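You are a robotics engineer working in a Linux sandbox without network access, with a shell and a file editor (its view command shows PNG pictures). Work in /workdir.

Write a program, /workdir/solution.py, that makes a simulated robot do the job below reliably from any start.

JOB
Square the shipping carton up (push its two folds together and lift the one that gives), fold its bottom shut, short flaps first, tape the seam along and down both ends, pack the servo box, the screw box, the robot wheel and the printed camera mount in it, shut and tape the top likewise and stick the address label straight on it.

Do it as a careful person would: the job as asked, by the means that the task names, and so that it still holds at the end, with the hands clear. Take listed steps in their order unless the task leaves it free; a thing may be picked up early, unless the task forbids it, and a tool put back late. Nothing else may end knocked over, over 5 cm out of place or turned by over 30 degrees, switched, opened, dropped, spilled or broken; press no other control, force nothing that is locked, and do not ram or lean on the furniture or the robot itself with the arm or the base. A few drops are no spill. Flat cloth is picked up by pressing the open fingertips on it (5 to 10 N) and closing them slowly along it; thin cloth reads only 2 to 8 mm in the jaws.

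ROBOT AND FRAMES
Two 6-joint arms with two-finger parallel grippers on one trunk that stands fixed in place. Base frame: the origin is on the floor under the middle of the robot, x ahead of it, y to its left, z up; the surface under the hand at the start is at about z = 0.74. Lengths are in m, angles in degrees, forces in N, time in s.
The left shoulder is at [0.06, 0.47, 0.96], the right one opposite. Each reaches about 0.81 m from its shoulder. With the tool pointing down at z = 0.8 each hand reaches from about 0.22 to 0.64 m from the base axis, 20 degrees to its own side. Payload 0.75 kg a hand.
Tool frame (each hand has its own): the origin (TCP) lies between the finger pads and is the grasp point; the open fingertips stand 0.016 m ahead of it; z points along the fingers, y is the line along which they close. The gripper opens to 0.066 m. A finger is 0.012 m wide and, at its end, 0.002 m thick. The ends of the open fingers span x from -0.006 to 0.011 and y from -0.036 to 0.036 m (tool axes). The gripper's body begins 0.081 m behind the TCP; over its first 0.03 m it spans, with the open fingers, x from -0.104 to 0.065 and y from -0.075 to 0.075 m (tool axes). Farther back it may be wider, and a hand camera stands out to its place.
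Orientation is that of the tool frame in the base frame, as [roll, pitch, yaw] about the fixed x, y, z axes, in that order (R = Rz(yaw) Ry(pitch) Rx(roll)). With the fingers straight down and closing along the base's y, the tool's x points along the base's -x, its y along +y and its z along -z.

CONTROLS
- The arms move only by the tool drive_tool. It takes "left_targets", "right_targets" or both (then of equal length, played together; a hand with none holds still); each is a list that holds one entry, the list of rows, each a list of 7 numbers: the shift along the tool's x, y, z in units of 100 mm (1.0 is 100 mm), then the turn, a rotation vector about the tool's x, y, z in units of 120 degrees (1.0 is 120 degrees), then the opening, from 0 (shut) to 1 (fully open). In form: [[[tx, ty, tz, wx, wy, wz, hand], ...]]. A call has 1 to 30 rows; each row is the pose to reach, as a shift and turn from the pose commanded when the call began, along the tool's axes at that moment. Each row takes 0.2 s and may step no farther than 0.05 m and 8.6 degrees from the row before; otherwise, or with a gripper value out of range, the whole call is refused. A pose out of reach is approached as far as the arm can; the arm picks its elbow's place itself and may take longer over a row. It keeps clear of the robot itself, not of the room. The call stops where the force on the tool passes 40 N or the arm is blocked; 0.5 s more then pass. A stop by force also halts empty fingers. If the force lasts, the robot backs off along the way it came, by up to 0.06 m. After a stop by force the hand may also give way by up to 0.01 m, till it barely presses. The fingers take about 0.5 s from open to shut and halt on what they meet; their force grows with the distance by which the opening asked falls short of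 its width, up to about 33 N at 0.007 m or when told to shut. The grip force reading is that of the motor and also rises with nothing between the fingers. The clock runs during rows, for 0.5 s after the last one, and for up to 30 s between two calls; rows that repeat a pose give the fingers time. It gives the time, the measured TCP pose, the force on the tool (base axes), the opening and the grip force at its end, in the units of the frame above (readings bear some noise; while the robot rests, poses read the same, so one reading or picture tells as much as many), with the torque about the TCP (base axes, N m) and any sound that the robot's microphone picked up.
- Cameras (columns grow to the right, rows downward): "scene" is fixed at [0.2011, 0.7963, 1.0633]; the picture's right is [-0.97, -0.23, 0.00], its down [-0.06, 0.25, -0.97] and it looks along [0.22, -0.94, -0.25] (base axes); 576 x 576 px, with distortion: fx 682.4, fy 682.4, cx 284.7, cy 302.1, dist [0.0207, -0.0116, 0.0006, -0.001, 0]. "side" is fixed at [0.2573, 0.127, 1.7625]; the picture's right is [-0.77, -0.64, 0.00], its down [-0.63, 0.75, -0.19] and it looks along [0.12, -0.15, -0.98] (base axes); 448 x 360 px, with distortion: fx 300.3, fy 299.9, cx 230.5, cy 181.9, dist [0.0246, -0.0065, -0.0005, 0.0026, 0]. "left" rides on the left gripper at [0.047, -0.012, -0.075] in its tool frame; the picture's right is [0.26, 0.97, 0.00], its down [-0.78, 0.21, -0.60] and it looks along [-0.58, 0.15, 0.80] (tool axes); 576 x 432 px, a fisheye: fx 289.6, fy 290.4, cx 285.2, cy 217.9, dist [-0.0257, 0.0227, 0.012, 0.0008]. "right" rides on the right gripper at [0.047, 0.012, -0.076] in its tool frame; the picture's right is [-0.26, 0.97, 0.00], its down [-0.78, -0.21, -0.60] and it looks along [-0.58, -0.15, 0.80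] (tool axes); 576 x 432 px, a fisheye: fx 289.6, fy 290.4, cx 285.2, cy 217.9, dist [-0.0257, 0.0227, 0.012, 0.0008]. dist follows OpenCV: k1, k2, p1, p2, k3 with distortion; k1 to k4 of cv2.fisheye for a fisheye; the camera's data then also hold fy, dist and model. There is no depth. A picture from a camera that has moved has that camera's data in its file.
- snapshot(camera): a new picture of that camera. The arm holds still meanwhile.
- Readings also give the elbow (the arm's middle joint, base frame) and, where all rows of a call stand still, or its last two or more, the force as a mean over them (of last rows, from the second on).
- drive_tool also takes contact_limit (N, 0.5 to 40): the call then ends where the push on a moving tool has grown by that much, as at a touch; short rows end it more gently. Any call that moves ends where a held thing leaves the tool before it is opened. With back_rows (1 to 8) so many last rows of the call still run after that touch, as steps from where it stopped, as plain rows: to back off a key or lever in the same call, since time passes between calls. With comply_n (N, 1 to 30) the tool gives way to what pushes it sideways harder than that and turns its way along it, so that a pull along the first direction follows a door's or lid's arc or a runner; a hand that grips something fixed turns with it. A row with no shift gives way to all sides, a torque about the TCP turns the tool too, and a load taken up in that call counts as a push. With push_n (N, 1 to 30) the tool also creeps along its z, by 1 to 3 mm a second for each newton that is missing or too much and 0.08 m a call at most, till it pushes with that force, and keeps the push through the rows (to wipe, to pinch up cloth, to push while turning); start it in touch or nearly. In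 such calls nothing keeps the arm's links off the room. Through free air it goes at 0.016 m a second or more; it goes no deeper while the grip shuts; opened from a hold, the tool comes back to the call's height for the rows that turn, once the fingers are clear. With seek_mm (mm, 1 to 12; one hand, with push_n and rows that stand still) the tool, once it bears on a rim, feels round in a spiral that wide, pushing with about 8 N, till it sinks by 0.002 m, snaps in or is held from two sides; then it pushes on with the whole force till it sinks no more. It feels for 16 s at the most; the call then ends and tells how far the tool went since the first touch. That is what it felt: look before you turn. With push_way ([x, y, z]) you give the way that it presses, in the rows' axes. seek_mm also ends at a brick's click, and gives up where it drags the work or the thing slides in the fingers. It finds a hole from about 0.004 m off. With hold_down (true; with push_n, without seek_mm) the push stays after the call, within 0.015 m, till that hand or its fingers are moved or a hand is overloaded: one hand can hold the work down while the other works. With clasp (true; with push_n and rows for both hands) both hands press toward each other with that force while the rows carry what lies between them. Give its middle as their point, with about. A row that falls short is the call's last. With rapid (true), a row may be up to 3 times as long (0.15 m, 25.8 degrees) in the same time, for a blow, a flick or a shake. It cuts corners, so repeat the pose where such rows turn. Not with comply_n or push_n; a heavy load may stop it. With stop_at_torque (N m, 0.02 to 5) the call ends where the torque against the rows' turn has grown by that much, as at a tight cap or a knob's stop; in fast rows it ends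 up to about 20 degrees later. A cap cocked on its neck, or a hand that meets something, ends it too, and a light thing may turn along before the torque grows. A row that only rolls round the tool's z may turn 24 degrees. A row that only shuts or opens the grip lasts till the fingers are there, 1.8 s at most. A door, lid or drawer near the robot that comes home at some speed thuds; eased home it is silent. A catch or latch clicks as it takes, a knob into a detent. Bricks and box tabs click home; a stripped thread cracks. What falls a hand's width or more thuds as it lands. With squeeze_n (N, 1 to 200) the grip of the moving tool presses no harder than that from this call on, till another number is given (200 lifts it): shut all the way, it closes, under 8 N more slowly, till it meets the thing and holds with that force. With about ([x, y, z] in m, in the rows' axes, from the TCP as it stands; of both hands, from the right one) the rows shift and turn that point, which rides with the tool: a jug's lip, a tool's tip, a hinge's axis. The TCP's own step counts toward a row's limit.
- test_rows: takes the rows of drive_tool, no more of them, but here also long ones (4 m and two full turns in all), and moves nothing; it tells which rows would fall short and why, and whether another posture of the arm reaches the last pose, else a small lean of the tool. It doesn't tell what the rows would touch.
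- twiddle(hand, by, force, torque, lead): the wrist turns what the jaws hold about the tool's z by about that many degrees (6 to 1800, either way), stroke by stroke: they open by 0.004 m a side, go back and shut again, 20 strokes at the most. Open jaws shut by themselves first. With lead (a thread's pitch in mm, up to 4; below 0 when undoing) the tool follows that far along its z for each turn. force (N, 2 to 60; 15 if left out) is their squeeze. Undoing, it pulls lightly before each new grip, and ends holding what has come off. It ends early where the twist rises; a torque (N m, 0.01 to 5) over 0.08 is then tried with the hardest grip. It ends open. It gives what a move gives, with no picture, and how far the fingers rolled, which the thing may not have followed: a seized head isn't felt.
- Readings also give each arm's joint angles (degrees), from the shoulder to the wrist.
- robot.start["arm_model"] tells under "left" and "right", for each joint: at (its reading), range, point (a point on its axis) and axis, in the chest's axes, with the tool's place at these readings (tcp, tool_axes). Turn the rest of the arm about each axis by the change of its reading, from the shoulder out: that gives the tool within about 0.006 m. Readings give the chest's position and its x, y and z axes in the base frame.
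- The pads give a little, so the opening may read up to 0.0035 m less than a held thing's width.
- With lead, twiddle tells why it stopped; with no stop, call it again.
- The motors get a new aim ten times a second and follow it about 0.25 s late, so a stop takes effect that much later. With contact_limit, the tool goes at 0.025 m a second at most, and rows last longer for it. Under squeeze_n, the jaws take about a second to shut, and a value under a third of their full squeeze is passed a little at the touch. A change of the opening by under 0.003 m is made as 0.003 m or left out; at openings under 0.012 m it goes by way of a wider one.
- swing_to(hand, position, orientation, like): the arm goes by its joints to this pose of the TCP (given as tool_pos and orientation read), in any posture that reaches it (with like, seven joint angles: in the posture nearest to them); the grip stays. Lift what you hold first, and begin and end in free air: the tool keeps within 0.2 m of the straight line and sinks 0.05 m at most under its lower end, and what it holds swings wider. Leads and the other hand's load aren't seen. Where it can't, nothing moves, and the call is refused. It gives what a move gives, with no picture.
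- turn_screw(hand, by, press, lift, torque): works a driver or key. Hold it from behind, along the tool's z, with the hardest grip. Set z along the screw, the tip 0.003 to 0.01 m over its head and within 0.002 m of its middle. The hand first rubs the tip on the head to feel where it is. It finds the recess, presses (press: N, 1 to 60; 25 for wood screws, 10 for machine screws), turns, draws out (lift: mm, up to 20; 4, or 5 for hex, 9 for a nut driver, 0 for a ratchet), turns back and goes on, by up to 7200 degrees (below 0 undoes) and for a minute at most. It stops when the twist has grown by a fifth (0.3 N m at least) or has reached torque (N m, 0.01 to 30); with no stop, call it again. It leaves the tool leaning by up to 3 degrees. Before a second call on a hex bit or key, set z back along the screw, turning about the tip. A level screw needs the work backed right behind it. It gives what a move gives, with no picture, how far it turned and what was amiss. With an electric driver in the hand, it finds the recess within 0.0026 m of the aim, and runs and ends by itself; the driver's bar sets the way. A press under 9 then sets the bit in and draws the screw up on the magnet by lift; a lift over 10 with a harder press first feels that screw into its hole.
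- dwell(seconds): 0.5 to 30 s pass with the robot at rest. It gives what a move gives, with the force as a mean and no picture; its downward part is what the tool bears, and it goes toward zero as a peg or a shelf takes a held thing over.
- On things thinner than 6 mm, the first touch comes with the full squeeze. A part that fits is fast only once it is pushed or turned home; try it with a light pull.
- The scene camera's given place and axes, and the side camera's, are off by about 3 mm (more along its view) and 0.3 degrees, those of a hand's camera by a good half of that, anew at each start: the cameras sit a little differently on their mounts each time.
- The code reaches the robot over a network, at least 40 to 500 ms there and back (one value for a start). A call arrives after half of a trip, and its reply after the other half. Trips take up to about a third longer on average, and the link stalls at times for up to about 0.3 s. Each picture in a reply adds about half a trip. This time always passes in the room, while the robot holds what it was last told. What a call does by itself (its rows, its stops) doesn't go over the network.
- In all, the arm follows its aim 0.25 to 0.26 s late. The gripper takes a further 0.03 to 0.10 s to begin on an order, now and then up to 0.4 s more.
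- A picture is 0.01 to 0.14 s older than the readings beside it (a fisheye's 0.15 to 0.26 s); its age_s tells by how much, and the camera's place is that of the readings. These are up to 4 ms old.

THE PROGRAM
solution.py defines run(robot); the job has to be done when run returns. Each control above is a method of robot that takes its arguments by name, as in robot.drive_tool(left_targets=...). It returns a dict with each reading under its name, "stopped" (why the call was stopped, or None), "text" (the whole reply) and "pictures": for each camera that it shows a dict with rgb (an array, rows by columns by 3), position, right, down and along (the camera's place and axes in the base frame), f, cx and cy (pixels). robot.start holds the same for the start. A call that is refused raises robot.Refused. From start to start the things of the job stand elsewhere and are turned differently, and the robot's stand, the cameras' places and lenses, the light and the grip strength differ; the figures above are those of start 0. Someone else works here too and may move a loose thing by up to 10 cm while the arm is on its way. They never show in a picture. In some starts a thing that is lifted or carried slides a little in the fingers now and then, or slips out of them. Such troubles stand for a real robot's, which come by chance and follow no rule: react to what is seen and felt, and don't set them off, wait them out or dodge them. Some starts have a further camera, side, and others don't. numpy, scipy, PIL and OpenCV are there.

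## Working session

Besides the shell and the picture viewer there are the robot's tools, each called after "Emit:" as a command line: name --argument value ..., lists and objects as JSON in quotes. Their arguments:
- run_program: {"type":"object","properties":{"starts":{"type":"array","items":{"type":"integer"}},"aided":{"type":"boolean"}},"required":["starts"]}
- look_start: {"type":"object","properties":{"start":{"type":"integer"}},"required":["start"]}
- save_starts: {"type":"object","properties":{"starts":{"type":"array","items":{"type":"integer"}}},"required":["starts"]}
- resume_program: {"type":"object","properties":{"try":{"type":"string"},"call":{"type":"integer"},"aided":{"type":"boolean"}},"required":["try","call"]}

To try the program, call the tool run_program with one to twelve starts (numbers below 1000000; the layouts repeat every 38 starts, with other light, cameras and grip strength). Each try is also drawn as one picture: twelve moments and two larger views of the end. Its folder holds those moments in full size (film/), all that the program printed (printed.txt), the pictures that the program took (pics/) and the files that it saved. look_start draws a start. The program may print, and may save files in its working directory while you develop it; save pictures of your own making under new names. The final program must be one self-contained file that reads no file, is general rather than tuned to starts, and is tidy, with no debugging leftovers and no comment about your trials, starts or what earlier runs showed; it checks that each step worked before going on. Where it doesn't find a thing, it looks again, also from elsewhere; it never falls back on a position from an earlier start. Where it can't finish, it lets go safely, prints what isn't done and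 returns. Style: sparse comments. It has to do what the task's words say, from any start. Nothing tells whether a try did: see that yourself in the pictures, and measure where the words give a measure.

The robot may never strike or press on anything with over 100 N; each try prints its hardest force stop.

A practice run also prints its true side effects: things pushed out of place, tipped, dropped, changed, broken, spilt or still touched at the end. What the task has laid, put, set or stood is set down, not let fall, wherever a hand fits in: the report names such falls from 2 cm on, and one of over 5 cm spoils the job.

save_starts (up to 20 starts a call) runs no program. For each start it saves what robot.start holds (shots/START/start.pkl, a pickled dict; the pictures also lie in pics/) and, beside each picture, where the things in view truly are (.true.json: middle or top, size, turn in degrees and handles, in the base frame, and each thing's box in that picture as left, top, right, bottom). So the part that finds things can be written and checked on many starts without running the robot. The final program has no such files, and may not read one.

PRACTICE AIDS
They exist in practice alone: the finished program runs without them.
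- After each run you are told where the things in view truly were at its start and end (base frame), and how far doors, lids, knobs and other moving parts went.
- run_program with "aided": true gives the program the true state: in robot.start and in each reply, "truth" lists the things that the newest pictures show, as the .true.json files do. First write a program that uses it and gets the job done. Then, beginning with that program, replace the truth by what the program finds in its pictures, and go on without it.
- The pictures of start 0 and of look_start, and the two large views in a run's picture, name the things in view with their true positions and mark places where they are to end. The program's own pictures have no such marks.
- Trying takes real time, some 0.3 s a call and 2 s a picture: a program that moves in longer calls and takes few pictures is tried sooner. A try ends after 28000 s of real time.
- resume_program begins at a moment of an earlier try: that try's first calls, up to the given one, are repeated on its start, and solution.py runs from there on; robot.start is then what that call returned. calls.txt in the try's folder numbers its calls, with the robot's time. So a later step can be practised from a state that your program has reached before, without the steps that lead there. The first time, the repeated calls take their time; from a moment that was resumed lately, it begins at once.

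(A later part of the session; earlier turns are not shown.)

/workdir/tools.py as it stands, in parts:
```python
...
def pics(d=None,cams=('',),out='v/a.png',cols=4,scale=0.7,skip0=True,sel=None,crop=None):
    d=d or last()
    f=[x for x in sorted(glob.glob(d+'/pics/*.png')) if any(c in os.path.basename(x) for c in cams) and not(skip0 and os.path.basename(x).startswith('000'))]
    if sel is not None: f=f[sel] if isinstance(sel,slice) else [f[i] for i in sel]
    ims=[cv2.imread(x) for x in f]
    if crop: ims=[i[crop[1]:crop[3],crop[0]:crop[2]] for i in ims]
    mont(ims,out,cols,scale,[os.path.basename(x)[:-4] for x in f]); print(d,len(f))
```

```bash
cd /workdir; cat src/kin.py src/bot.py src/cam.py src/dbg.py
```

```text
import math
import time

import cv2
import numpy as np
from scipy.optimize import least_squares
from scipy.spatial.transform import Rotation as Rot

X, Y, Z = np.eye(3)
SIDE = {'left': 1.0, 'right': -1.0}
UPPER, FORE, HAND = 0.30594, 0.3, 0.2
Q_LOW = np.array([-175, -104, 2, -175, -105, -175.0])
Q_HIGH = np.array([175, 70, 178, 175, 126, 175.0])
MIRROR = np.diag([1.0, -1.0, 1.0])


def vec(*a):
    return np.array(a, float)


def unit(v):
    v = np.asarray(v, float)
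    return v / np.linalg.norm(v)


def turn(axis, deg):
    return Rot.from_rotvec(unit(axis) * math.radians(deg)).as_matrix()


def heading(deg):
    return vec(math.cos(math.radians(deg)), math.sin(math.radians(deg)), 0)


def bearing(v):
    return math.degrees(math.atan2(v[1], v[0]))


def wrap(deg, period=360):
    return (deg + period / 2) % period - period / 2


def angle_between(Ra, Rb):
    return math.degrees(math.acos(np.clip((np.trace(Ra.T @ Rb) - 1) / 2, -1, 1)))


def frame(z, x=None, y=None):
    z = unit(z)
    if x is not None:
        x = unit(x - z * (z @ x))
        return np.column_stack([x, np.cross(z, x), z])
    y = unit(y - z * (z @ y))
    return np.column_stack([np.cross(y, z), y, z])


def shoulder(hand):
    return vec(0.06, 0.47 * SIDE[hand], 0.96)


def _rx(a):
    c, s = math.cos(a), math.sin(a)
    return np.array([[1, 0, 0], [0, c, -s], [0, s, c]])


def _ry(a):
    c, s = math.cos(a), math.sin(a)
    return np.array([[c, 0, s], [0, 1, 0], [-s, 0, c]])


def _rz(a):
    c, s = math.cos(a), math.sin(a)
    return np.array([[c, -s, 0], [s, c, 0], [0, 0, 1]])


FLANGE = _ry(math.pi / 2)
CRANK = math.atan2(0.06, 0.3)


def forward(hand, q):
    """TCP, tool axes, elbow and wrist for six joint angles."""
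    a = np.radians(q)
    R = _rz(a[0])
    elbow = R @ _ry(a[1] + CRANK) @ vec(0, 0, UPPER)
    R = R @ _ry(a[1] + a[2] - math.pi / 2)
    wrist = elbow + R[:, 0] * FORE
    R = R @ _rx(a[3]) @ _ry(a[4]) @ _rx(a[5]) @ FLANGE
    tcp = wrist + R[:, 2] * HAND
    if hand == 'left':
        tcp, elbow, wrist, R = MIRROR @ tcp, MIRROR @ elbow, MIRROR @ wrist, MIRROR @ R @ MIRROR
    s = shoulder(hand)
    return tcp + s, R, elbow + s, wrist + s


def inverse(hand, p, R):
    """Both elbow-up wrist postures for a pose, not checked against the limits."""
    p = p - shoulder(hand)
    if hand == 'left':
        p, R = MIRROR @ p, MIRROR @ R @ MIRROR
    w = p - R[:, 2] * HAND
    r, d = math.hypot(w[0], w[1]), np.linalg.norm(w)
    if not 0.05 < d < UPPER + FORE - 1e-4:
        return []
    bend = math.acos((d * d - UPPER ** 2 - FORE ** 2) / (2 * UPPER * FORE))
    lean = math.atan2(r, w[2]) - math.atan2(FORE * math.sin(bend), UPPER + FORE * math.cos(bend))
    q = [math.atan2(w[1], w[0]), lean - CRANK, bend + CRANK]
    W = (_rz(q[0]) @ _ry(q[1] + q[2] - math.pi / 2)).T @ R @ FLANGE.T
    b = math.acos(np.clip(W[0, 0], -1, 1))
    a, c = math.atan2(W[1, 0], -W[2, 0]), math.atan2(W[0, 1], W[0, 2])
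    return [np.degrees(q + [a, b, c]),
            np.degrees(q + [wrap(a + math.pi, 2 * math.pi), -b, wrap(c + math.pi, 2 * math.pi)])]


def margin(q):
    m = np.minimum(q - Q_LOW, Q_HIGH - q)
    m[2] = min(m[2], q[2] - 14)
    return m.min()


def follow(hand, q, p, R):
    """The posture for a pose that continues from q."""
    best = None
    for s in inverse(hand, p, R):
        s = q + wrap(s - q)
        if best is None or np.abs(s - q).sum() < np.abs(best - q).sum():
            best = s
    return best


class Failed(Exception):
    pass


def between(a, b, t):
    """Pose (p, R, opening) part of the way from a to b."""
    step = Rot.from_matrix(a[1].T @ b[1]).as_rotvec()
    return a[0] + (b[0] - a[0]) * t, a[1] @ Rot.from_rotvec(step * t).as_matrix(), a[2] + (b[2] - a[2]) * t


class Arms:
    """Keeps the commanded poses and turns base-frame waypoints into rows."""

    def __init__(self, robot):
        self.robot = robot
        self.last = dict(robot.start)
        self.cmd = {h: self.pose(h) + (min(1.0, self.gap(h) / 0.066),) for h in SIDE}

    def take(self, reply):
        self.last.update({k: v for k, v in reply.items() if k != 'pictures'})
        return reply

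    def pose(self, hand):
        R = Rot.from_euler('xyz', self.last[hand + '_orientation'], degrees=True).as_matrix()
        return np.array(self.last[hand + '_tool_pos'], float), R

    def gap(self, hand):
        return self.last[hand + '_finger_gap']

    def joints(self, hand):
        return np.delete(np.array(self.last[hand + '_joint angles'], float), 2)

    def force(self, hand):
        return np.array(self.last[hand + '_ft_force'], float)

    def full(self, hand, way):
        out, now = [], self.cmd[hand]
        for w in way:
            w = tuple(w) + (None,) * (3 - len(w))
            now = tuple(old if new is None else new for old, new in zip(now, w))
            out.append(now)
        return out

    def move(self, step=0.04, spin=8.0, **kw):
        ways = {h: self.full(h, kw.pop(h)) for h in SIDE if h in kw}
        rows = {h: [] for h in ways}
        prev = {h: self.cmd[h] for h in ways}
        for k in range(max(len(w) for w in ways.values())):
            goal = {h: w[min(k, len(w) - 1)] for h, w in ways.items()}
            n = max(max(np.linalg.norm(goal[h][0] - prev[h][0]) / step,
                        angle_between(goal[h][1], prev[h][1]) / spin) for h in ways)
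            n = max(1, math.ceil(n - 1e-6))
            for h in ways:
                rows[h] += [between(prev[h], goal[h], (i + 1) / n) for i in range(n)]
            prev = goal
        total = len(next(iter(rows.values())))
        calls = math.ceil(total / 30)
        size = math.ceil(total / calls)
        for i in range(0, total, size):
            reply = self.drive({h: r[i:i + size] for h, r in rows.items()}, **kw)
            if reply['stopped']:
                break
        return reply

    def drive(self, rows, **kw):
        args = {}
        for h, poses in rows.items():
            p0, R0, _ = self.cmd[h]
            args[h + '_targets'] = [[
                [*map(float, R0.T @ (p - p0) * 10),
                 *map(float, np.degrees(Rot.from_matrix(R0.T @ R).as_rotvec()) / 120), float(np.clip(g, 0, 1))]
                for p, R, g in poses]]
        reply = self.take(self.robot.drive_tool(**args, **kw))
        for h, poses in rows.items():
            self.cmd[h] = poses[-1]
            if reply['stopped'] or h + ' hand out of reach' in reply['text']:
                self.cmd[h] = self.pose(h) + (poses[-1][2],)
        return reply

    def swing(self, hand, p, R, like=None):
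        args = dict(hand=hand, position=[float(v) for v in p],
                    orientation=[float(v) for v in Rot.from_matrix(R).as_euler('xyz', degrees=True)])
        if like is not None:
            args['like'] = [float(v) for v in np.insert(like, 2, 0)]
        reply = self.take(self.robot.swing_to(**args))
        self.cmd[hand] = (np.array(p, float), R, self.cmd[hand][2])
        return reply

    def grip(self, hand, opening, **kw):
        return self.move(**{hand: [(None, None, opening)] * 2}, **kw)

    def look(self, camera):
        return self.take(self.robot.snapshot(camera=camera))['pictures'][camera]


class View:
    """A picture with its camera."""

    def __init__(self, pic):
        self.rgb = np.asarray(pic['rgb'])
        self.eye = np.array(pic['position'], float)
        axes = np.column_stack([pic['right'], pic['down'], pic['along']])
        self.axes = Rot.from_matrix(axes).as_matrix()
        self.f = vec(pic['f'], pic.get('fy', pic['f']))
        self.c = vec(pic['cx'], pic['cy'])
        self.fisheye = pic.get('model') == 'fisheye'
        self.k = np.zeros(5)
        dist = np.ravel(pic.get('dist', ()))
        self.k[:len(dist)] = dist

    def project(self, points):
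        q = (np.asarray(points, float) - self.eye) @ self.axes
        k = self.k
        if self.fisheye:
            r = np.hypot(q[..., 0], q[..., 1]) + 1e-12
            t = np.minimum(np.arctan2(r, q[..., 2]), 1.45)
            t2 = t * t
            return q[..., :2] * (t * (1 + t2 * (k[0] + t2 * (k[1] + t2 * (k[2] + t2 * k[3])))) / r)[..., None] * self.f + self.c
        depth = np.maximum(q[..., 2], 1e-3)
        x, y = np.clip(q[..., 0] / depth, -1.5, 1.5), np.clip(q[..., 1] / depth, -1.5, 1.5)
        r2 = x * x + y * y
        g = 1 + r2 * (k[0] + r2 * (k[1] + r2 * k[4]))
        return np.stack([x * g + 2 * k[2] * x * y + k[3] * (r2 + 2 * x * x),
                         y * g + k[2] * (r2 + 2 * y * y) + 2 * k[3] * x * y], -1) * self.f + self.c

    def rays(self, pixels):
        d = (np.asarray(pixels, float) - self.c) / self.f
        k = self.k
        if self.fisheye:
            r = np.linalg.norm(d, axis=-1) + 1e-12
            t = r.copy()
            for _ in range(8):
                t2 = t * t
                t = t - (t * (1 + t2 * (k[0] + t2 * (k[1] + t2 * (k[2] + t2 * k[3])))) - r) / (
                    1 + t2 * (3 * k[0] + t2 * (5 * k[1] + t2 * (7 * k[2] + t2 * 9 * k[3]))))
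            q = np.concatenate([d * (np.sin(t) / r)[..., None], np.cos(t)[..., None]], -1)
        else:
            K = np.eye(3)
            u = cv2.undistortPoints(d.reshape(-1, 1, 2), K, k).reshape(d.shape)
            q = np.concatenate([u, np.ones(u.shape[:-1] + (1,))], -1)
            q /= np.linalg.norm(q, axis=-1, keepdims=True)
        return q @ self.axes.T

    def on_plane(self, pixels, point, normal=Z):
        d = self.rays(pixels)
        return self.eye + d * (((point - self.eye) @ normal) / (d @ normal))[..., None]

    def sample(self, points, image=None):
        px = self.project(points).astype(np.float32)
        return cv2.remap(self.rgb if image is None else image, px[..., 0], px[..., 1], cv2.INTER_LINEAR)


np.set_printoptions(precision=4, suppress=True, linewidth=200)
DOWN = frame(-Z, x=-X)


def truth(A, cams=()):
    for c in cams:
        A.look(c)
    return {t['name'].replace('shipping carton ', ''): t for t in A.last.get('truth', [])}


def extra(reply):
    keep = []
    for l in reply['text'].split('\n'):
        if not l.startswith(('left_', 'right_', 'chest', 'time_s')) and 'joints allow' not in l:
            keep.append(l)
    return keep


def show(A, tag='', reply=None, hands=('left', 'right')):
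    s = '[%s] t=%.1f' % (tag, A.last['time_s'])
    for h in hands:
        p, R = A.pose(h)
        s += '\n   %s p=%s lag=%s dR=%.1f F=%s gap=%.4f q=%s' % (h[0], p, ((A.cmd[h][0] - p) * 1000).round(1), angle_between(R, A.cmd[h][1]), A.force(h), A.gap(h), A.joints(h))
    if reply is not None and extra(reply):
        s += '\n   ' + ' | '.join(extra(reply))
    print(s)


def carton_state(A, cams=()):
    T = truth(A, cams)
    c = T.get('shipping carton')
    s = 'carton %s yaw %s tilt %s ' % (c['centre'], c.get('yaw'), c.get('tilt')) if c else ''
    s += ' '.join('%s=%.0f' % (''.join(w[0] for w in k.split()), t['now']) for k, t in sorted(T.items()) if 'now' in t)
    print('   ', s)
    return T


import json as _json, os as _os, glob as _glob
_plain_take, _plain_init = Arms.take, Arms.__init__
_LOG = []


def _log_state(A):
    with open('cmds.jsonl', 'a') as f:
        f.write(_json.dumps({'t': A.last['time_s'], 'cmd': {h: [c[0].tolist(), c[1].tolist(), c[2]] for h, c in A.cmd.items()},
                             'read': {k: (v.tolist() if hasattr(v, 'tolist') else v) for k, v in A.last.items() if k.startswith(('left_', 'right_', 'stopped', 'truth'))}}) + '\n')


def _wrap(name):
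    plain = getattr(Arms, name)

    def f(self, *a, **k):
        r = plain(self, *a, **k)
        _log_state(self)
        return r
    setattr(Arms, name, f)


_wrap('drive'); _wrap('swing')


def resume_cmd(A, name):
    best = None
    for l in open('/workdir/runs/%s/cmds.jsonl' % name):
        j = _json.loads(l)
        if j['t'] <= A.last['time_s'] + 0.05:
            best = j
    A.cmd = {h: (np.array(c[0]), np.array(c[1]), c[2]) for h, c in best['cmd'].items()}
    _log_state(A)
```

```bash
cd /workdir; cat exp/util.py exp/e16.py
```

```text
def goto(A, h, p, R, quiet=True):
    sols = [q for q in inverse(h, p, R) if margin(q) > 0]
    if not sols:
        print('no ik', p, inverse(h, p, R)); return False
    q = min(sols, key=lambda q: np.abs(q - A.joints(h)).sum())
    try:
        r = A.swing(h, p, R, q)
        if not quiet or extra(r): show(A, 'swing', r, [h])
    except A.robot.Refused as e:
        print('refused', e); return False
    return True


def settle(A, n=1, **goals):
    for _ in range(n):
        r = A.move(**{h: [(A.cmd[h][0] + p - A.pose(h)[0], R @ A.pose(h)[1].T @ A.cmd[h][1])] for h, (p, R) in goals.items()})
    return r


def slant(d, elev):
    return unit(d) * math.cos(math.radians(elev)) - Z * math.sin(math.radians(elev))


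def touch_down(A, h, p, R, top=0.02, stepz=0.003, maxd=0.03):
    """lower till the tool stops following; returns commanded z offset at touch"""
    A.move(**{h: [(p + top * Z, R)]})
    z = A.pose(h)[0][2]
    d = top
    while d > top - maxd - 0.01:
        d -= stepz
        A.move(**{h: [(p + d * Z, R)]})
        lag = A.cmd[h][0][2] - A.pose(h)[0][2]
        if lag < -0.001:
            break
    return A.pose(h)[0][2]


ROLLER = vec(0.141, -0.05, 0)


def gunR(d, phi):
    a = -(d * math.cos(math.radians(phi)) + Z * math.sin(math.radians(phi))); c = np.cross(Z, d)
    return np.column_stack([a, np.cross(c, a), c])


def gun_state(A, Tp, TR, tag=''):
    g = truth(A).get('red tape gun')
    p, R = A.pose('right')
    G = R @ TR.T; o = p - G @ Tp
    lag = (A.cmd['right'][0] + A.cmd['right'][1] @ TR.T @ (ROLLER - Tp)) - (o + G @ ROLLER)
    s = '%s t=%.0f roller %s lag %s F %s gap %.4f' % (tag, A.last['time_s'], (o + G @ ROLLER).round(3), (lag * 1000).round(0), A.force('right'), A.gap('right'))
    if g:
        s += ' true-est centre %s handle %s' % (((np.array(g['centre']) - o) * 1000).round(0), ((np.array(g['handles'][0]) - o - G @ vec(-0.094, -0.018, 0)) * 1000).round(0))
    print(s, [e for e in extra(A.last) if 'stops so far' not in e])


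def gun_in_tool(A):
    g = truth(A).get('red tape gun')
    if not g:
        return None
    p, R = A.pose('right')
    c = R.T @ (np.array(g['centre']) - p); h = R.T @ (np.array(g['handles'][0]) - p)
    ang = math.degrees(math.atan2(c[0] - h[0], c[2] - h[2]))
    roll = math.degrees(math.asin((c[1] - h[1]) / np.linalg.norm(c - h))) - 10.85
    return 'h %s pitch %.1f roll %.1f' % ((h * 1000).round(0), ang, roll)


def cam_in_tool(h):
    s = SIDE[h]
    return vec(0.047, -0.012 * s, -0.075), Rot.from_matrix(np.column_stack([[0.26 * s, 0.97, 0], [-0.78, 0.21 * s, -0.6], [-0.58, 0.15 * s, 0.8]])).as_matrix()


def aim(h, eye, target, up=Z, above=12):
    """tool pose with the camera at eye and target `above` degrees over the picture's middle"""
    o, C = cam_in_tool(h)
    along = unit(target - eye)
    W = frame(along, y=-up)
    W = turn(W[:, 0], -above) @ W
    R = W @ C.T
    return eye - R @ o, R


def st(A, tag, r=None):
    p, R = A.pose('right')
    ro = p + R @ vec(0, -0.032, 0.226)
    c = truth(A).get('shipping carton')
    print(tag, 't=%.0f' % A.last['time_s'], 'ro', ro.round(3), 'lag', ((A.cmd['right'][0] - p) * 1000).round(0), 'F', A.force('right').round(0), 'dR %.1f' % angle_between(R, A.cmd['right'][1]), gun_in_tool(A), c and c['centre'], [e for e in extra(A.last) if 'stops so far' not in e] or '')


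RO = vec(0, -0.032, 0.226)


def inline(u, phi):
    """tool axes for the in-line gun: travel u, handle phi over the travel direction"""
    z = -(u * math.cos(math.radians(phi)) + Z * math.sin(math.radians(phi)))
    return frame(z, x=np.cross(u, Z))


def world_pitch(A, u):
    g = truth(A).get('red tape gun')
    d = unit(np.array(g['centre']) - np.array(g['handles'][0]))
    return math.degrees(math.asin(d @ np.cross(Z, u)))


def tube(A):
    T = truth(A)
    c = T['shipping carton']
    u = heading(c['yaw']); p = np.array(c['centre']); p[2] = 0.743
    th = T['left wall']['now'] if 'left wall' in T else 180 - T['back wall']['now']
    return p, u, th


def corner(p, u, th, out=0.003):
    t = math.radians(th)
    return p + (0.105 + 0.15 * math.cos(t) + out) * u + (0.15 * math.sin(t) + out) * Z


PIV = {'left bottom flap': (-0.105, -0.05, 0), 'right bottom flap': (0.105, -0.05, 0), 'front bottom flap': (0, -0.05, -0.0765), 'back bottom flap': (0, -0.05, 0.0765),
       'left top flap': (-0.105, 0.05, 0), 'right top flap': (0.105, 0.05, 0), 'front top flap': (0, 0.05, -0.0765), 'back top flap': (0, 0.05, 0.0765)}


def box_pose(A, cams=()):
    """centre and axes (left->right, bottom->top, front->back)"""
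    T = truth(A, cams)
    L = [np.array(PIV[k], float) for k in PIV if k in T]; P = [np.array(T[k]['pivot']) for k in PIV if k in T]
    if 'shipping carton' in T:
        L.append(vec(0, 0, -0.0765)); P.append(np.array(T['shipping carton']['centre']))
    for k, l in (('left wall', (-0.1065, 0, 0)), ('right wall', (0.1065, 0, 0)), ('back wall', (0, 0, 0.0765))):
        if k in T:
            L.append(vec(*l)); P.append(np.array(T[k]['centre']))
    L = np.array(L); P = np.array(P)
    R = Rot.align_vectors(P - P.mean(0), L - L.mean(0))[0].as_matrix()
    return P.mean(0) - R @ L.mean(0), R


def box_state(A, tag='', cams=()):
    c, R = box_pose(A, cams)
    T = truth(A)
    print(tag, 't=%.0f box' % A.last['time_s'], c.round(3), 'u %.1f/%.1f' % (bearing(R[:, 0]), math.degrees(math.asin(R[2, 0]))), 'up %.1f' % math.degrees(math.atan2(R[2, 1], R[2, 2])),
          ' '.join('%s=%.0f' % (''.join(w[0] for w in k.split()), t['now']) for k, t in sorted(T.items()) if 'now' in t and abs(t['now']) > 1.5))
    return c, R


def brief(A, r=None, hands=('left', 'right')):
    print('    ', ' '.join('%s lag %s F %s' % (h[0], ((A.cmd[h][0] - A.pose(h)[0]) * 1000).round(0), A.force(h).round(0)) for h in hands), [e for e in extra(r or A.last) if 'stops so far' not in e] or '')


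def clasp_pose(h, c, u, az, e, out=0.0):
    """hand on the end wall of a box whose grip centre is c; az: lean direction from up towards the far side"""
    w = np.cross(Z, u)
    n = Z * math.cos(math.radians(az)) + w * math.sin(math.radians(az))
    d = u * SIDE[h]
    R = frame(d * math.cos(math.radians(e)) - n * math.sin(math.radians(e)), x=-n)
    return c - d * (0.108 + out) - R @ vec(-0.006, 0, 0.016), R


def posture(h, poses):
    best = (-1e9, None)
    for q0 in inverse(h, *poses[0][:2]):
        q, m = q0, margin(q0)
        for pose in poses[1:]:
            q = follow(h, q, *pose[:2])
            if q is None:
                m = -999; break
            m = min(m, margin(q))
        if m > best[0]:
            best = (m, q0)
    return best


def swing_for(A, h, poses):
    m, q = posture(h, poses)
    print('swing', h, 'margin %.0f' % m, None if q is None else q.round(0))
    try:
        A.swing(h, *poses[0][:2], q)
    except A.robot.Refused as e:
        print('refused', e); raise


def tube_axes(u, tip):
    """box axes (left->right, bottom->top, front->back) tipped from lying (0) to bottom-up (90)"""
    return turn(u, -tip) @ np.column_stack([u, np.cross(Z, u), Z])


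def stand_pose(c_xy, u, tip, e0, lift=0.0):
    R = tube_axes(u, tip)
    t = math.radians(tip)
    c = vec(c_xy[0], c_xy[1], 0.74 + 0.078 * math.cos(t) + 0.125 * math.sin(t) + lift)
    G = frame(slant(Y, e0), x=-Z)
    return c + R @ vec(0.1065, -0.113, 0.0), R @ G


def tip_pose(tip, d, elev, flip=False):
    R = frame(slant(d, elev), x=(Z if flip else -Z) - unit(d) * (1e-3 if not flip else -1e-3))
    return tip - R[:, 2] * 0.016, R


def both_state(A, tag):
    T = truth(A); c, R = box_pose(A)
    print(tag, 't=%.0f box' % A.last['time_s'], c.round(3), 'u %.1f' % bearing(R[:, 0]), 'tilt %.1f' % math.degrees(math.acos(min(1, abs(R[2, 1])))),
          ' '.join('%s=%.0f' % (''.join(w[0] for w in k.split()), t['now']) for k, t in sorted(T.items()) if 'now' in t and abs(t['now']) > 1.5 and k not in ('back wall', 'right wall')),
          '|', ' '.join('%s %s' % (h[0], ((A.cmd[h][0] - A.pose(h)[0]) * 1000).round(0)) for h in SIDE), [e for e in extra(A.last) if 'stops so far' not in e] or '')
    return c, R


def track(A, off, gain=0.8, step=0.015, cap=0.045, **goals):
    r = A.move(**{h: [(g[0] + off[h],) + tuple(g[1:])] for h, g in goals.items()}, step=step)
    for h, g in goals.items():
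        off[h] = off[h] + gain * (g[0] - A.pose(h)[0])
        n = np.linalg.norm(off[h])
        if n > cap: off[h] *= cap / n
    return r


def give(h, p, F):
    """how far the command must lead for a force F at p"""
    r = (p - shoulder(h)) * vec(1, 1, 0)
    t = np.cross(Z, r)
    return t * (t @ F) / 88 + unit(r) * (unit(r) @ F) / 1500 + Z * F[2] / 1000


def run(robot):
    A = Arms(robot)
    resume_cmd(A, '031_start1')
    c, R = box_pose(A, ['side']); u = heading(bearing(R[:, 0])); w = np.cross(Z, u); top = vec(c[0], c[1], 0.74 + 0.18)
    def long(h, off, hh):
        d = u * SIDE[h]; s = w * SIDE[h]
        return tip_pose(top + d * 0.005 - s * (0.078 - off + 0.035) + hh * Z, d, 45 if h == 'left' else 55) + (1,)
    swing_for(A, 'right', [long('right', -0.03, 0.12), long('right', -0.03, 0.05), long('right', 0.05, 0)])
    off = {h: 0.012 * Z for h in SIDE}
    for k in ((-0.03, 0.10), (-0.03, 0.05), (-0.02, 0.05)):
        track(A, off, step=0.04 if k[1] > 0.06 else 0.02, **{h: long(h, *k) for h in SIDE}); both_state(A, str(k))
    r0 = 0.052
    ff = {h: 0 * Z for h in SIDE}
    for a, tau in ((5, 0.15), (18, 0.22), (30, 0.33), (42, 0.42), (55, 0.46), (70, 0.48), (85, 0.48), (92, 0.55)):
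        t = math.radians(a)
        goals = {h: long(h, r0 * math.sin(t), r0 * math.cos(t)) for h in SIDE}
        for h in SIDE:
            new = give(h, goals[h][0], tau / r0 * (w * SIDE[h] * math.cos(t) - Z * math.sin(t)))
            off[h] = off[h] + new - ff[h]; ff[h] = new
        track(A, off, gain=0.5, cap=0.06, **goals); both_state(A, 'a %d' % a)
        print('      err', [((A.pose(h)[0] - goals[h][0]) @ np.column_stack([u, w, Z]) * 1000).round(0) for h in SIDE])
    A.look('scene')
    A.take(robot.dwell(seconds=8)); both_state(A, 'held')
    for k in ((0.045, 0.03), (0.035, 0.06), (0.02, 0.10)):
        A.move(step=0.02, **{h: [(long(h, *k)[0] + 0.015 * Z,)] for h in SIDE}); both_state(A, 'free')
    A.look('scene'); A.look('side')
```

Emit:
resume_program --try "031_start1" --call 136 --aided true

```text
start 1: the program ran to its end; ended at 194 s after 20 calls; force stops 0; side effects: none; picture: runs/032_start1/film.png
truly, at the start (base frame, m): shipping carton middle [0.392, -0.043, 0.742], turned -77.0 degrees; servo box middle [0.318, 0.176, 0.754], turned -115.0 degrees; shipping carton inside top [0.349, -0.053, 0.818], turned -77.0 degrees; screw box middle [0.414, 0.184, 0.756], turned -37.0 degrees; robot wheel middle [0.418, 0.288, 0.751], turned 68.0 degrees; printed camera mount middle [0.33, 0.297, 0.757], turned 37.0 degrees; address label middle [0.592, 0.253, 0.815], turned -87.0 degrees; shipping carton left bottom flap middle [0.303, -0.032, 0.748], turned to 0.0 degrees (shut 90.0, open 0.0); shipping carton front bottom flap middle [0.305, -0.062, 0.742], turned to 0.0 degrees (shut 90.0, open 0.0); shipping carton left wall middle [0.385, -0.013, 0.748], turned to 2.0 degrees (shut 90.0, open 0.0); shipping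 carton back bottom flap middle [0.339, -0.208, 0.751], turned to 0.0 degrees (shut 90.0, open 0.0); shipping carton back wall middle [0.425, -0.189, 0.751], turned to 178.0 degrees (shut 90.0, open 0.0); shipping carton right bottom flap middle [0.349, -0.237, 0.744], turned to -0.0 degrees (shut 90.0, open 0.0); shipping carton left top flap middle [0.468, 0.005, 0.748], turned to 0.0 degrees (shut 90.0, open 0.0); shipping carton front top flap middle [0.479, -0.023, 0.742], turned to 0.0 degrees (shut 90.0, open 0.0); shipping carton back top flap middle [0.512, -0.169, 0.751], turned to 0.0 degrees (shut 90.0, open 0.0)
truly, at the end (base frame, m): shipping carton middle [0.296, -0.165, 0.866], turned -82.0 degrees; servo box middle [0.318, 0.176, 0.754], turned -115.0 degrees; shipping carton inside top [0.372, -0.154, 0.911], turned -82.0 degrees; screw box middle [0.414, 0.184, 0.756], turned -37.0 degrees; robot wheel middle [0.418, 0.288, 0.751], turned 68.0 degrees; printed camera mount middle [0.33, 0.297, 0.757], turned 37.0 degrees; address label middle [0.592, 0.253, 0.815], turned -87.0 degrees; shipping carton front bottom flap middle [0.315, -0.162, 0.951], turned to 29.1 degrees (shut 90.0, open 0.0); shipping carton back bottom flap middle [0.418, -0.149, 0.94], turned to 53.0 degrees (shut 90.0, open 0.0); shipping carton left bottom flap middle [0.362, -0.087, 0.913], turned to 91.0 degrees (shut 90.0, open 0.0); shipping carton right bottom flap middle [0.382, -0.222, 0.913], turned to 90.4 degrees (shut 90.0, open 0.0); shipping carton back wall middle [0.449, -0.144, 0.866], turned to 90.7 degrees (shut 90.0, open 0.0); shipping carton left wall middle [0.357, -0.049, 0.866], turned to 89.3 degrees (shut 90.0, open 0.0); shipping carton right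 wall middle [0.388, -0.26, 0.866], turned to 89.3 degrees (shut 90.0, open 0.0); shipping carton front top flap middle [0.297, -0.164, 0.778], turned to 1.6 degrees (shut 90.0, open 0.0); shipping carton back top flap middle [0.449, -0.144, 0.778], turned to -0.0 degrees (shut 90.0, open 0.0)
truly, parts that move: shipping carton left bottom flap turns from 90 (shut) to 0 (open) degrees: 0 at the start, 0 to 150.8 on the way, 91 at the end; shipping carton front bottom flap turns from 90 (shut) to 0 (open) degrees: 0 at the start, -1.4 to 72.3 on the way, 29.1 at the end; shipping carton left wall turns from 90 (shut) to 0 (open) degrees: 2 at the start, 2 to 92.4 on the way, 89.3 at the end; shipping carton back bottom flap turns from 90 (shut) to 0 (open) degrees: 0 at the start, -0.3 to 90.4 on the way, 53 at the end; shipping carton back wall turns from 90 (shut) to 0 (open) degrees: 178 at the start, 87.6 to 178 on the way, 90.7 at the end; shipping carton right bottom flap turns from 90 (shut) to 0 (open) degrees: -0 at the start, -0 to 90.5 on the way, 90.4 at the end; shipping carton left top flap turns from 90 (shut) to 0 (open) degrees: 0 at the start, 0 to 0 on the way, 0 at the end; shipping carton front top flap turns from 90 (shut) to 0 (open) degrees: 0 at the start, 0 to 1.9 on the way, 1.6 at the end
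swing right margin 11 [ 26.  47.  25.  34.  98. -69.]
(-0.03, 0.1) t=170 box [ 0.385 -0.15   0.866] u -77.3 tilt 0.0 lbf=91 lw=91 rbf=90 | l [-0. -0. 23.] r [-2. -1. 22.] 
(-0.03, 0.05) t=172 box [ 0.385 -0.15   0.866] u -77.3 tilt 0.0 lbf=91 lw=91 rbf=90 | l [-2. -0. 20.] r [ 0. -0. 23.] 
(-0.02, 0.05) t=172 box [ 0.385 -0.15   0.866] u -77.3 tilt 0.0 lbf=91 lw=90 rbf=90 | l [ 1.  0. 19.] r [-1.  2. 23.] 
a 5 t=174 box [ 0.386 -0.154  0.866] u -83.2 tilt 0.0 bbf=12 fbf=12 lbf=91 lw=92 rbf=90 | l [20.  7. 19.] r [-10.  11.  21.] 
      err [array([ 0., -6., -0.]), array([9., 3., 2.])]
a 18 t=175 box [ 0.385 -0.154  0.866] u -85.8 tilt 0.0 bbf=20 fbf=24 lbf=91 lw=92 rbf=90 | l [25.  8. 19.] r [-14.  16.  19.] 
      err [array([-0., -2., -1.]), array([9., 3., 2.])]
a 30 t=176 box [ 0.382 -0.154  0.866] u -86.0 tilt 0.0 bbf=24 fbf=32 lbf=91 lw=92 rbf=90 | l [37. 12. 18.] r [-21.  20.  12.] 
      err [array([-0., -6., -1.]), array([8., 6., 5.])]
a 42 t=177 box [ 0.383 -0.154  0.866] u -85.6 tilt 0.0 bbf=46 fbf=43 lbf=91 lw=92 rbf=90 | l [42. 15. 15.] r [-21.  21.   9.] 
      err [array([ 1., -6., -1.]), array([5., 2., 3.])]
a 55 t=178 box [ 0.385 -0.153  0.866] u -84.5 tilt 0.0 bbf=68 fbf=51 lbf=91 lw=92 rbf=90 | l [40. 17.  9.] r [-20.  19.   9.] 
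      err [array([ 3., -7.,  4.]), array([ 1.,  2., -0.])]
a 70 t=179 box [ 0.384 -0.154  0.866] u -84.3 tilt 0.0 bbf=86 fbf=72 lbf=91 lw=92 rbf=90 | l [16. 10.  5.] r [-11.  11.  10.] 
      err [array([ 1., 12.,  5.]), array([-7., -4., -2.])]
a 85 t=180 box [ 0.383 -0.153  0.866] u -84.5 tilt 0.0 bbf=90 fbf=38 ftf=2 lbf=91 lw=92 rbf=90 | l [-3.  2.  7.] r [-6.  6.  1.] 
      err [array([-1., 14., -0.]), array([-8., -3.,  7.])]
a 92 t=181 box [ 0.383 -0.153  0.866] u -84.5 tilt 0.0 bbf=90 fbf=36 lbf=91 lw=92 rbf=90 | l [-14.  -2.  -0.] r [ -3.   2. -10.] 
      err [array([-0., 13.,  5.]), array([-7., -2., 13.])]
held t=190 box [ 0.383 -0.153  0.866] u -84.5 tilt 0.0 bbf=90 fbf=36 lbf=91 lw=92 rbf=90 | l [-14.  -2.  -0.] r [ -4.   2. -10.] 
free t=191 box [ 0.383 -0.155  0.866] u -85.0 tilt 0.0 bbf=62 fbf=34 ftf=2 lbf=91 lw=90 rbf=90 | l [-2. -1. 29.] r [ 3. -1.  8.] 
free t=192 box [ 0.382 -0.156  0.866] u -84.8 tilt 0.0 bbf=53 fbf=32 ftf=2 lbf=91 lw=90 rbf=90 | l [-3. -1. 43.] r [ 3. -1.  8.] 
free t=193 box [ 0.372 -0.154  0.866] u -82.0 tilt 0.0 bbf=53 fbf=29 ftf=2 lbf=91 lw=89 rbf=90 | l [-3.  1. 43.] r [ 2. -1.  8.]
```

```bash
cd /workdir; python -c "
from tools import *
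pics('runs/032_start1',['scene','side'],out='v/a.png',cols=2,scale=1.2)
"; ls runs/032_start1/pics runs/032_start1/film
```

```text
runs/032_start1 5
runs/032_start1/film:
00_151s.png
01_162s.png
02_162s.png
03_172s.png
04_181s.png
05_181s.png
06_181s.png
07_181s.png
08_191s.png
09_193s.png
10_193s.png
11_194s.png

runs/032_start1/pics:
171_side.json
171_side.png
172_side.json
172_side.png
187_scene.json
187_scene.png
193_scene.json
193_scene.png
194_side.json
194_side.png
```

View /workdir/v/a.png

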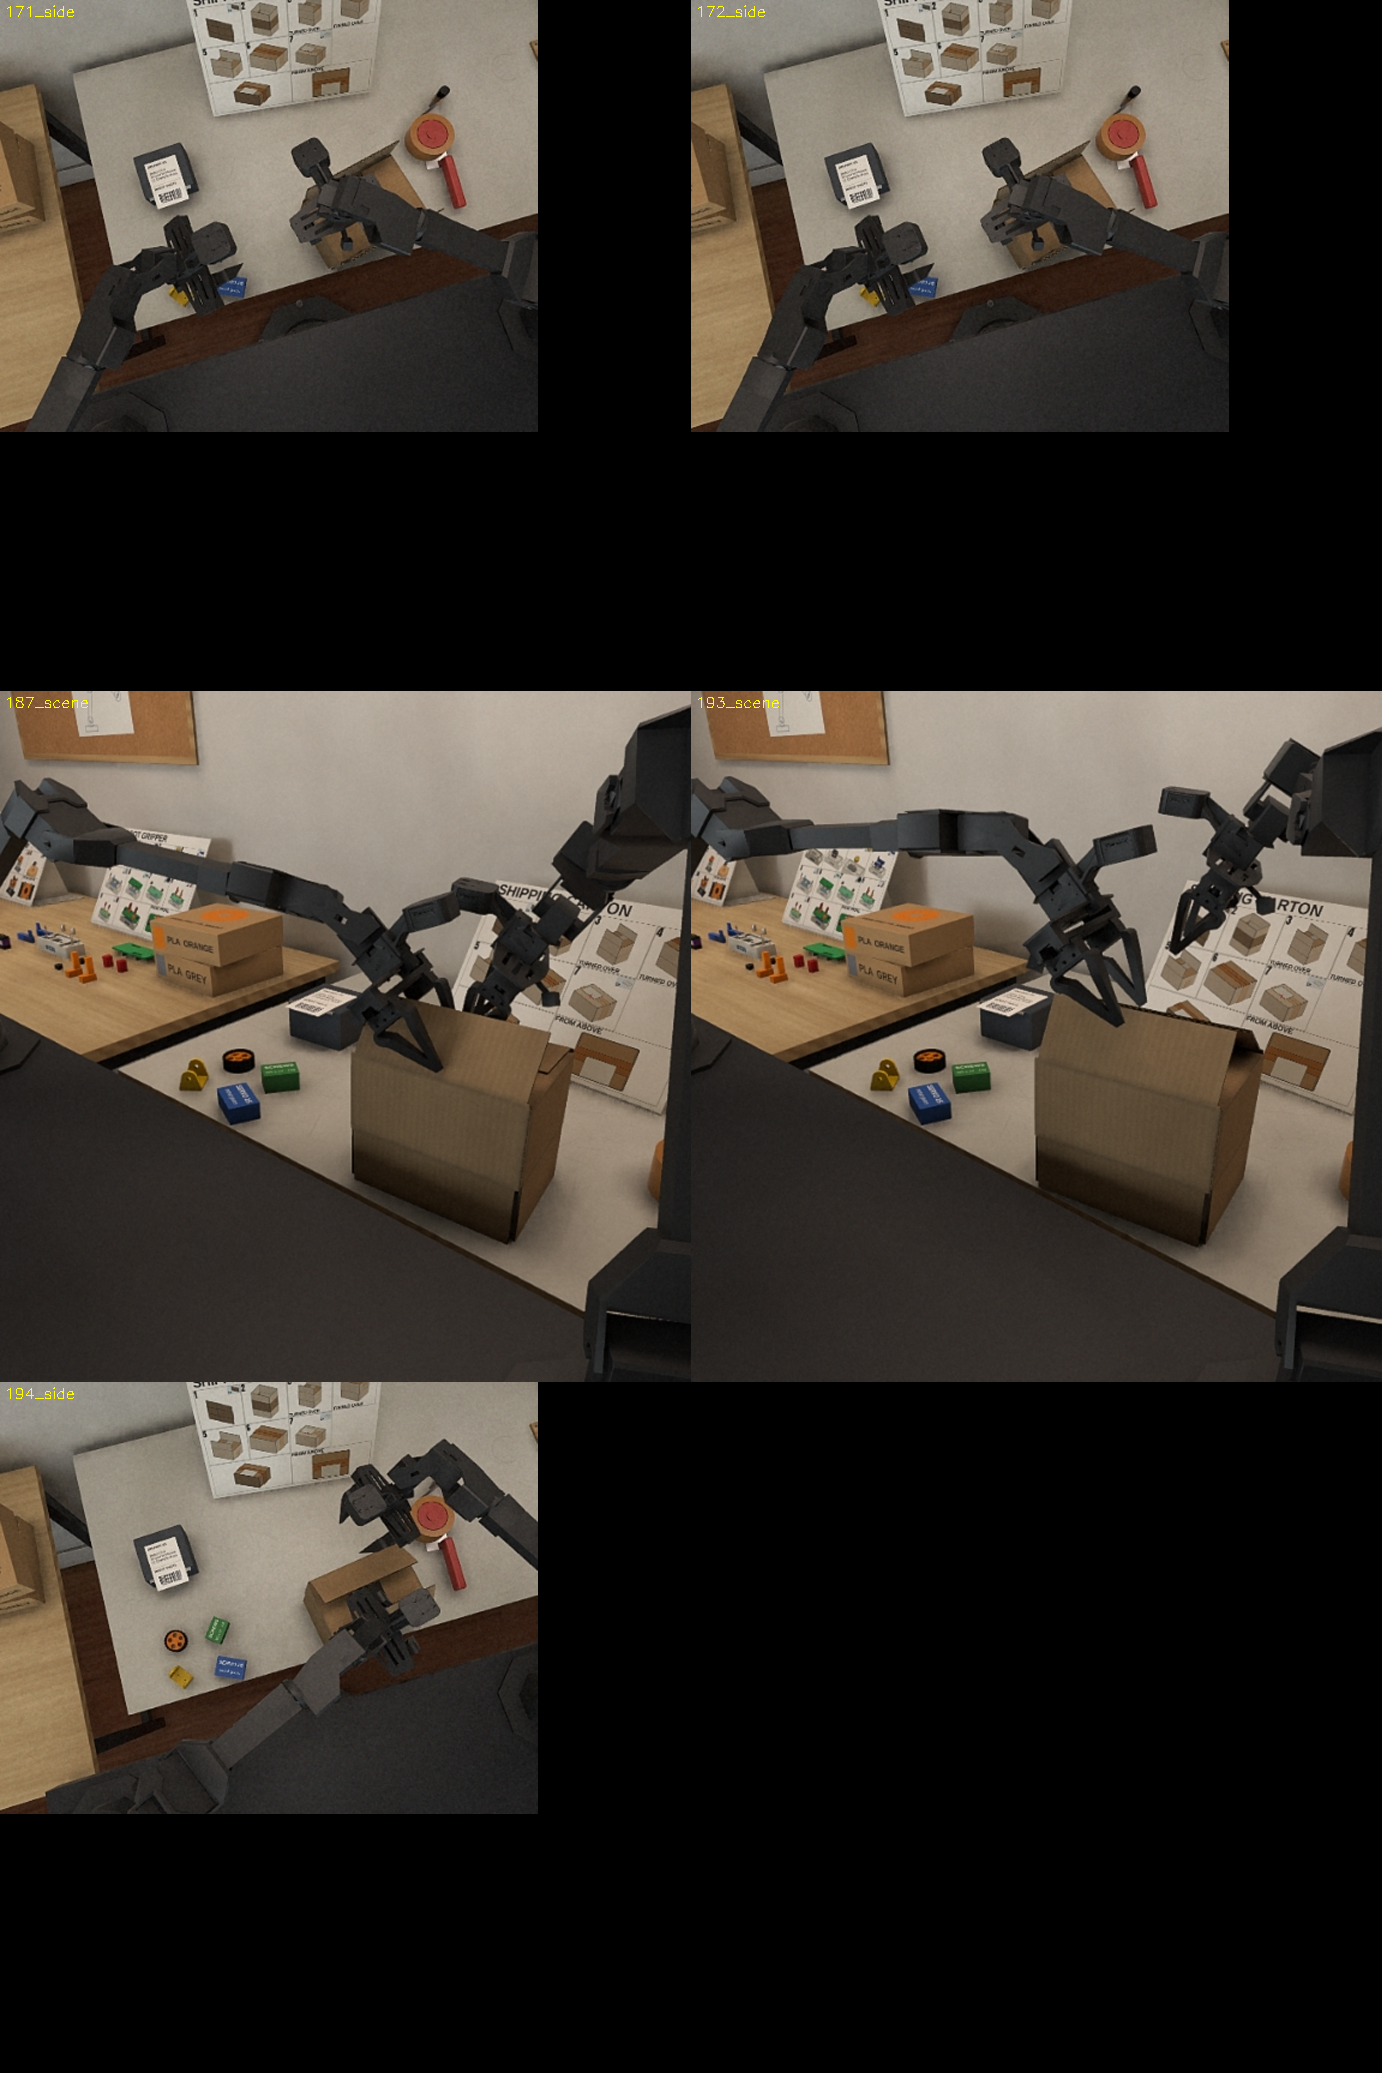

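```bash
cd /workdir; cat exp/e7.py; cat exp/e8.py; cat tools.py chk.py
```

```text
def run(robot):
    A = Arms(robot)
    goto(A, 'right', vec(0.45, -0.42, 0.92), DOWN)
    T = truth(A, ['right'])
    g = np.array(T['red tape gun']['centre']); G = turn(Z, T['red tape gun']['yaw'])
    TR = frame(slant(X, 75), x=-X); Tp = vec(-0.085, -0.018, 0.0)
    p, R = g + G @ Tp, G @ TR
    A.move(right=[(p + 0.07 * Z, R, 0.7)])
    A.move(right=[(p + 0.003 * Z, R)], step=0.02)
    A.grip('right', 0); print(gun_in_tool(A))
    a = G[:, 0]
    for th in (15, 30, 45, 60, 75):
        t = math.radians(th)
        A.move(right=[(p + 0.23 * ((1 - math.cos(t)) * a * 0.5 + math.sin(t) * Z) + 0.01 * Z, R)], step=0.02); print(th, gun_in_tool(A), A.gap('right'))
    p1 = A.cmd['right'][0] + 0.05 * Z
    A.move(right=[(p1, R)]); print(gun_in_tool(A)); A.look('right')
    for el in (65, 55):
        A.move(right=[(p1, G @ frame(slant(X, el), x=-X))]); print('el', el, gun_in_tool(A))
    A.move(right=[(p1, G @ DOWN)]); print('down', gun_in_tool(A))
    for sq in (20, 12, 8):
        A.grip('right', 0, squeeze_n=sq); A.take(robot.dwell(seconds=1)); print('sq', sq, gun_in_tool(A), A.gap('right'), A.last['right_gripper_force'])
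    A.grip('right', 0, squeeze_n=200); print(gun_in_tool(A), A.last['right_gripper_force'])
    A.move(right=[(vec(0.42, -0.2, 1.04), turn(Z, 13) @ DOWN)], step=0.03); print(gun_in_tool(A)); show(A, '', None, ['right'])
    A.look('right'); A.look('scene')


def stroke(A, p0, u, phi, length, zs=(0.77, 0.76, 0.752)):
    w = np.cross(Z, u)
    R = inline(u, phi)
    def at(uu, z):
        return (p0 + uu * u + z * Z - R @ RO, R)
    A.move(right=[at(0, 0.81)])
    A.move(right=[at(0, 0.795)])
    e = world_pitch(A, u)
    R = turn(np.cross(R[:, 2], w), -e) @ R
    A.move(right=[at(0, 0.79)]); print('phi', phi, 'pitch %.1f' % e, '%.1f' % world_pitch(A, u))
    for z in zs:
        A.move(right=[at(0, z)], step=0.01)
    st(A, 'down')
    A.take(A.robot.dwell(seconds=1))
    A.look('scene')
    A.move(right=[at(length, zs[-1])], step=0.01); st(A, 'drawn')
    A.look('scene')
    A.move(right=[at(length, 0.80)], step=0.01); st(A, 'up')
    A.look('scene')


def run(robot):
    A = Arms(robot)
    resume_cmd(A, '011_start1')
    u = heading(-77); w = heading(13)
    c = vec(0.392, -0.043, 0)
    A.move(left=[(vec(0.3, 0.35, 1.0),)])
    A.look('scene')
    stroke(A, c - 0.02 * u + 0.02 * w, -w, 60, 0.07)
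    A.move(right=[(vec(0.42, -0.26, 1.04), turn(Z, -90) @ DOWN)])
    for phi in (112, 124, 134):
        stroke(A, c + 0.16 * u + 0.01 * w, heading(125), phi, 0.05)
import cv2, numpy as np, json, pickle, glob, os
def mont(files, out, cols=3, scale=1.0, labels=None):
    ims=[cv2.imread(f) if isinstance(f,str) else f for f in files]
    ims=[cv2.resize(i,None,fx=scale,fy=scale,interpolation=cv2.INTER_CUBIC if scale>1 else cv2.INTER_AREA) if scale!=1 else i.copy() for i in ims]
    h=max(i.shape[0] for i in ims); w=max(i.shape[1] for i in ims)
    rows=(len(ims)+cols-1)//cols
    M=np.zeros((rows*h,cols*w,3),np.uint8)
    for k,i in enumerate(ims):
        if labels: cv2.putText(i,str(labels[k]),(4,16),cv2.FONT_HERSHEY_SIMPLEX,0.5,(0,255,255),1)
        M[(k//cols)*h:(k//cols)*h+i.shape[0],(k%cols)*w:(k%cols)*w+i.shape[1]]=i
    cv2.imwrite(out,M)
exec(open('/workdir/src/kin.py').read()); exec(open('/workdir/src/cam.py').read())
np.set_printoptions(precision=4, suppress=True, linewidth=200)
def load(f):
    j=json.load(open(f[:-4]+'.json')); j['rgb']=cv2.imread(f)[...,::-1].copy(); return View(j)
def topdown(v,c,z,half,res=0.0005,yaw=0,grid=0.02):
    # image up = heading(yaw), left = +90
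    n=int(half/res); a=np.arange(-n,n)*res
    u=heading(yaw); w=heading(yaw+90)
    P=np.array([c[0],c[1],z])-a[:,None,None]*u-a[None,:,None]*w
    im=v.sample(P)[...,::-1].copy()
    if grid:
        for k in range(-int(half/grid),int(half/grid)+1):
            for l in range(-int(half/grid),int(half/grid)+1):
                cv2.circle(im,(int(n+k*grid/res),int(n+l*grid/res)),2 if k*l==0 else 1,(255,255,0),-1)
    return im
def last(pat=''):
    return sorted(glob.glob('/workdir/runs/*'+pat),key=lambda d:(int(os.path.basename(d).split('_')[0]),d))[-1]
def pics(d=None,cams=('',),out='v/a.png',cols=4,scale=0.7,skip0=True,sel=None,crop=None):
    d=d or last()
    f=[x for x in sorted(glob.glob(d+'/pics/*.png')) if any(c in os.path.basename(x) for c in cams) and not(skip0 and os.path.basename(x).startswith('000'))]
    if sel is not None: f=f[sel] if isinstance(sel,slice) else [f[i] for i in sel]
    ims=[cv2.imread(x) for x in f]
    if crop: ims=[i[crop[1]:crop[3],crop[0]:crop[2]] for i in ims]
    mont(ims,out,cols,scale,[os.path.basename(x)[:-4] for x in f]); print(d,len(f))
from tools import *
exec(open('/workdir/src/bot.py').read()); DOWN = frame(-Z, x=-X); exec(open('/workdir/exp/util.py').read())
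def ik(h,p,R):
    return [(q.round(0),round(margin(q))) for q in inverse(h,p,R)]
```

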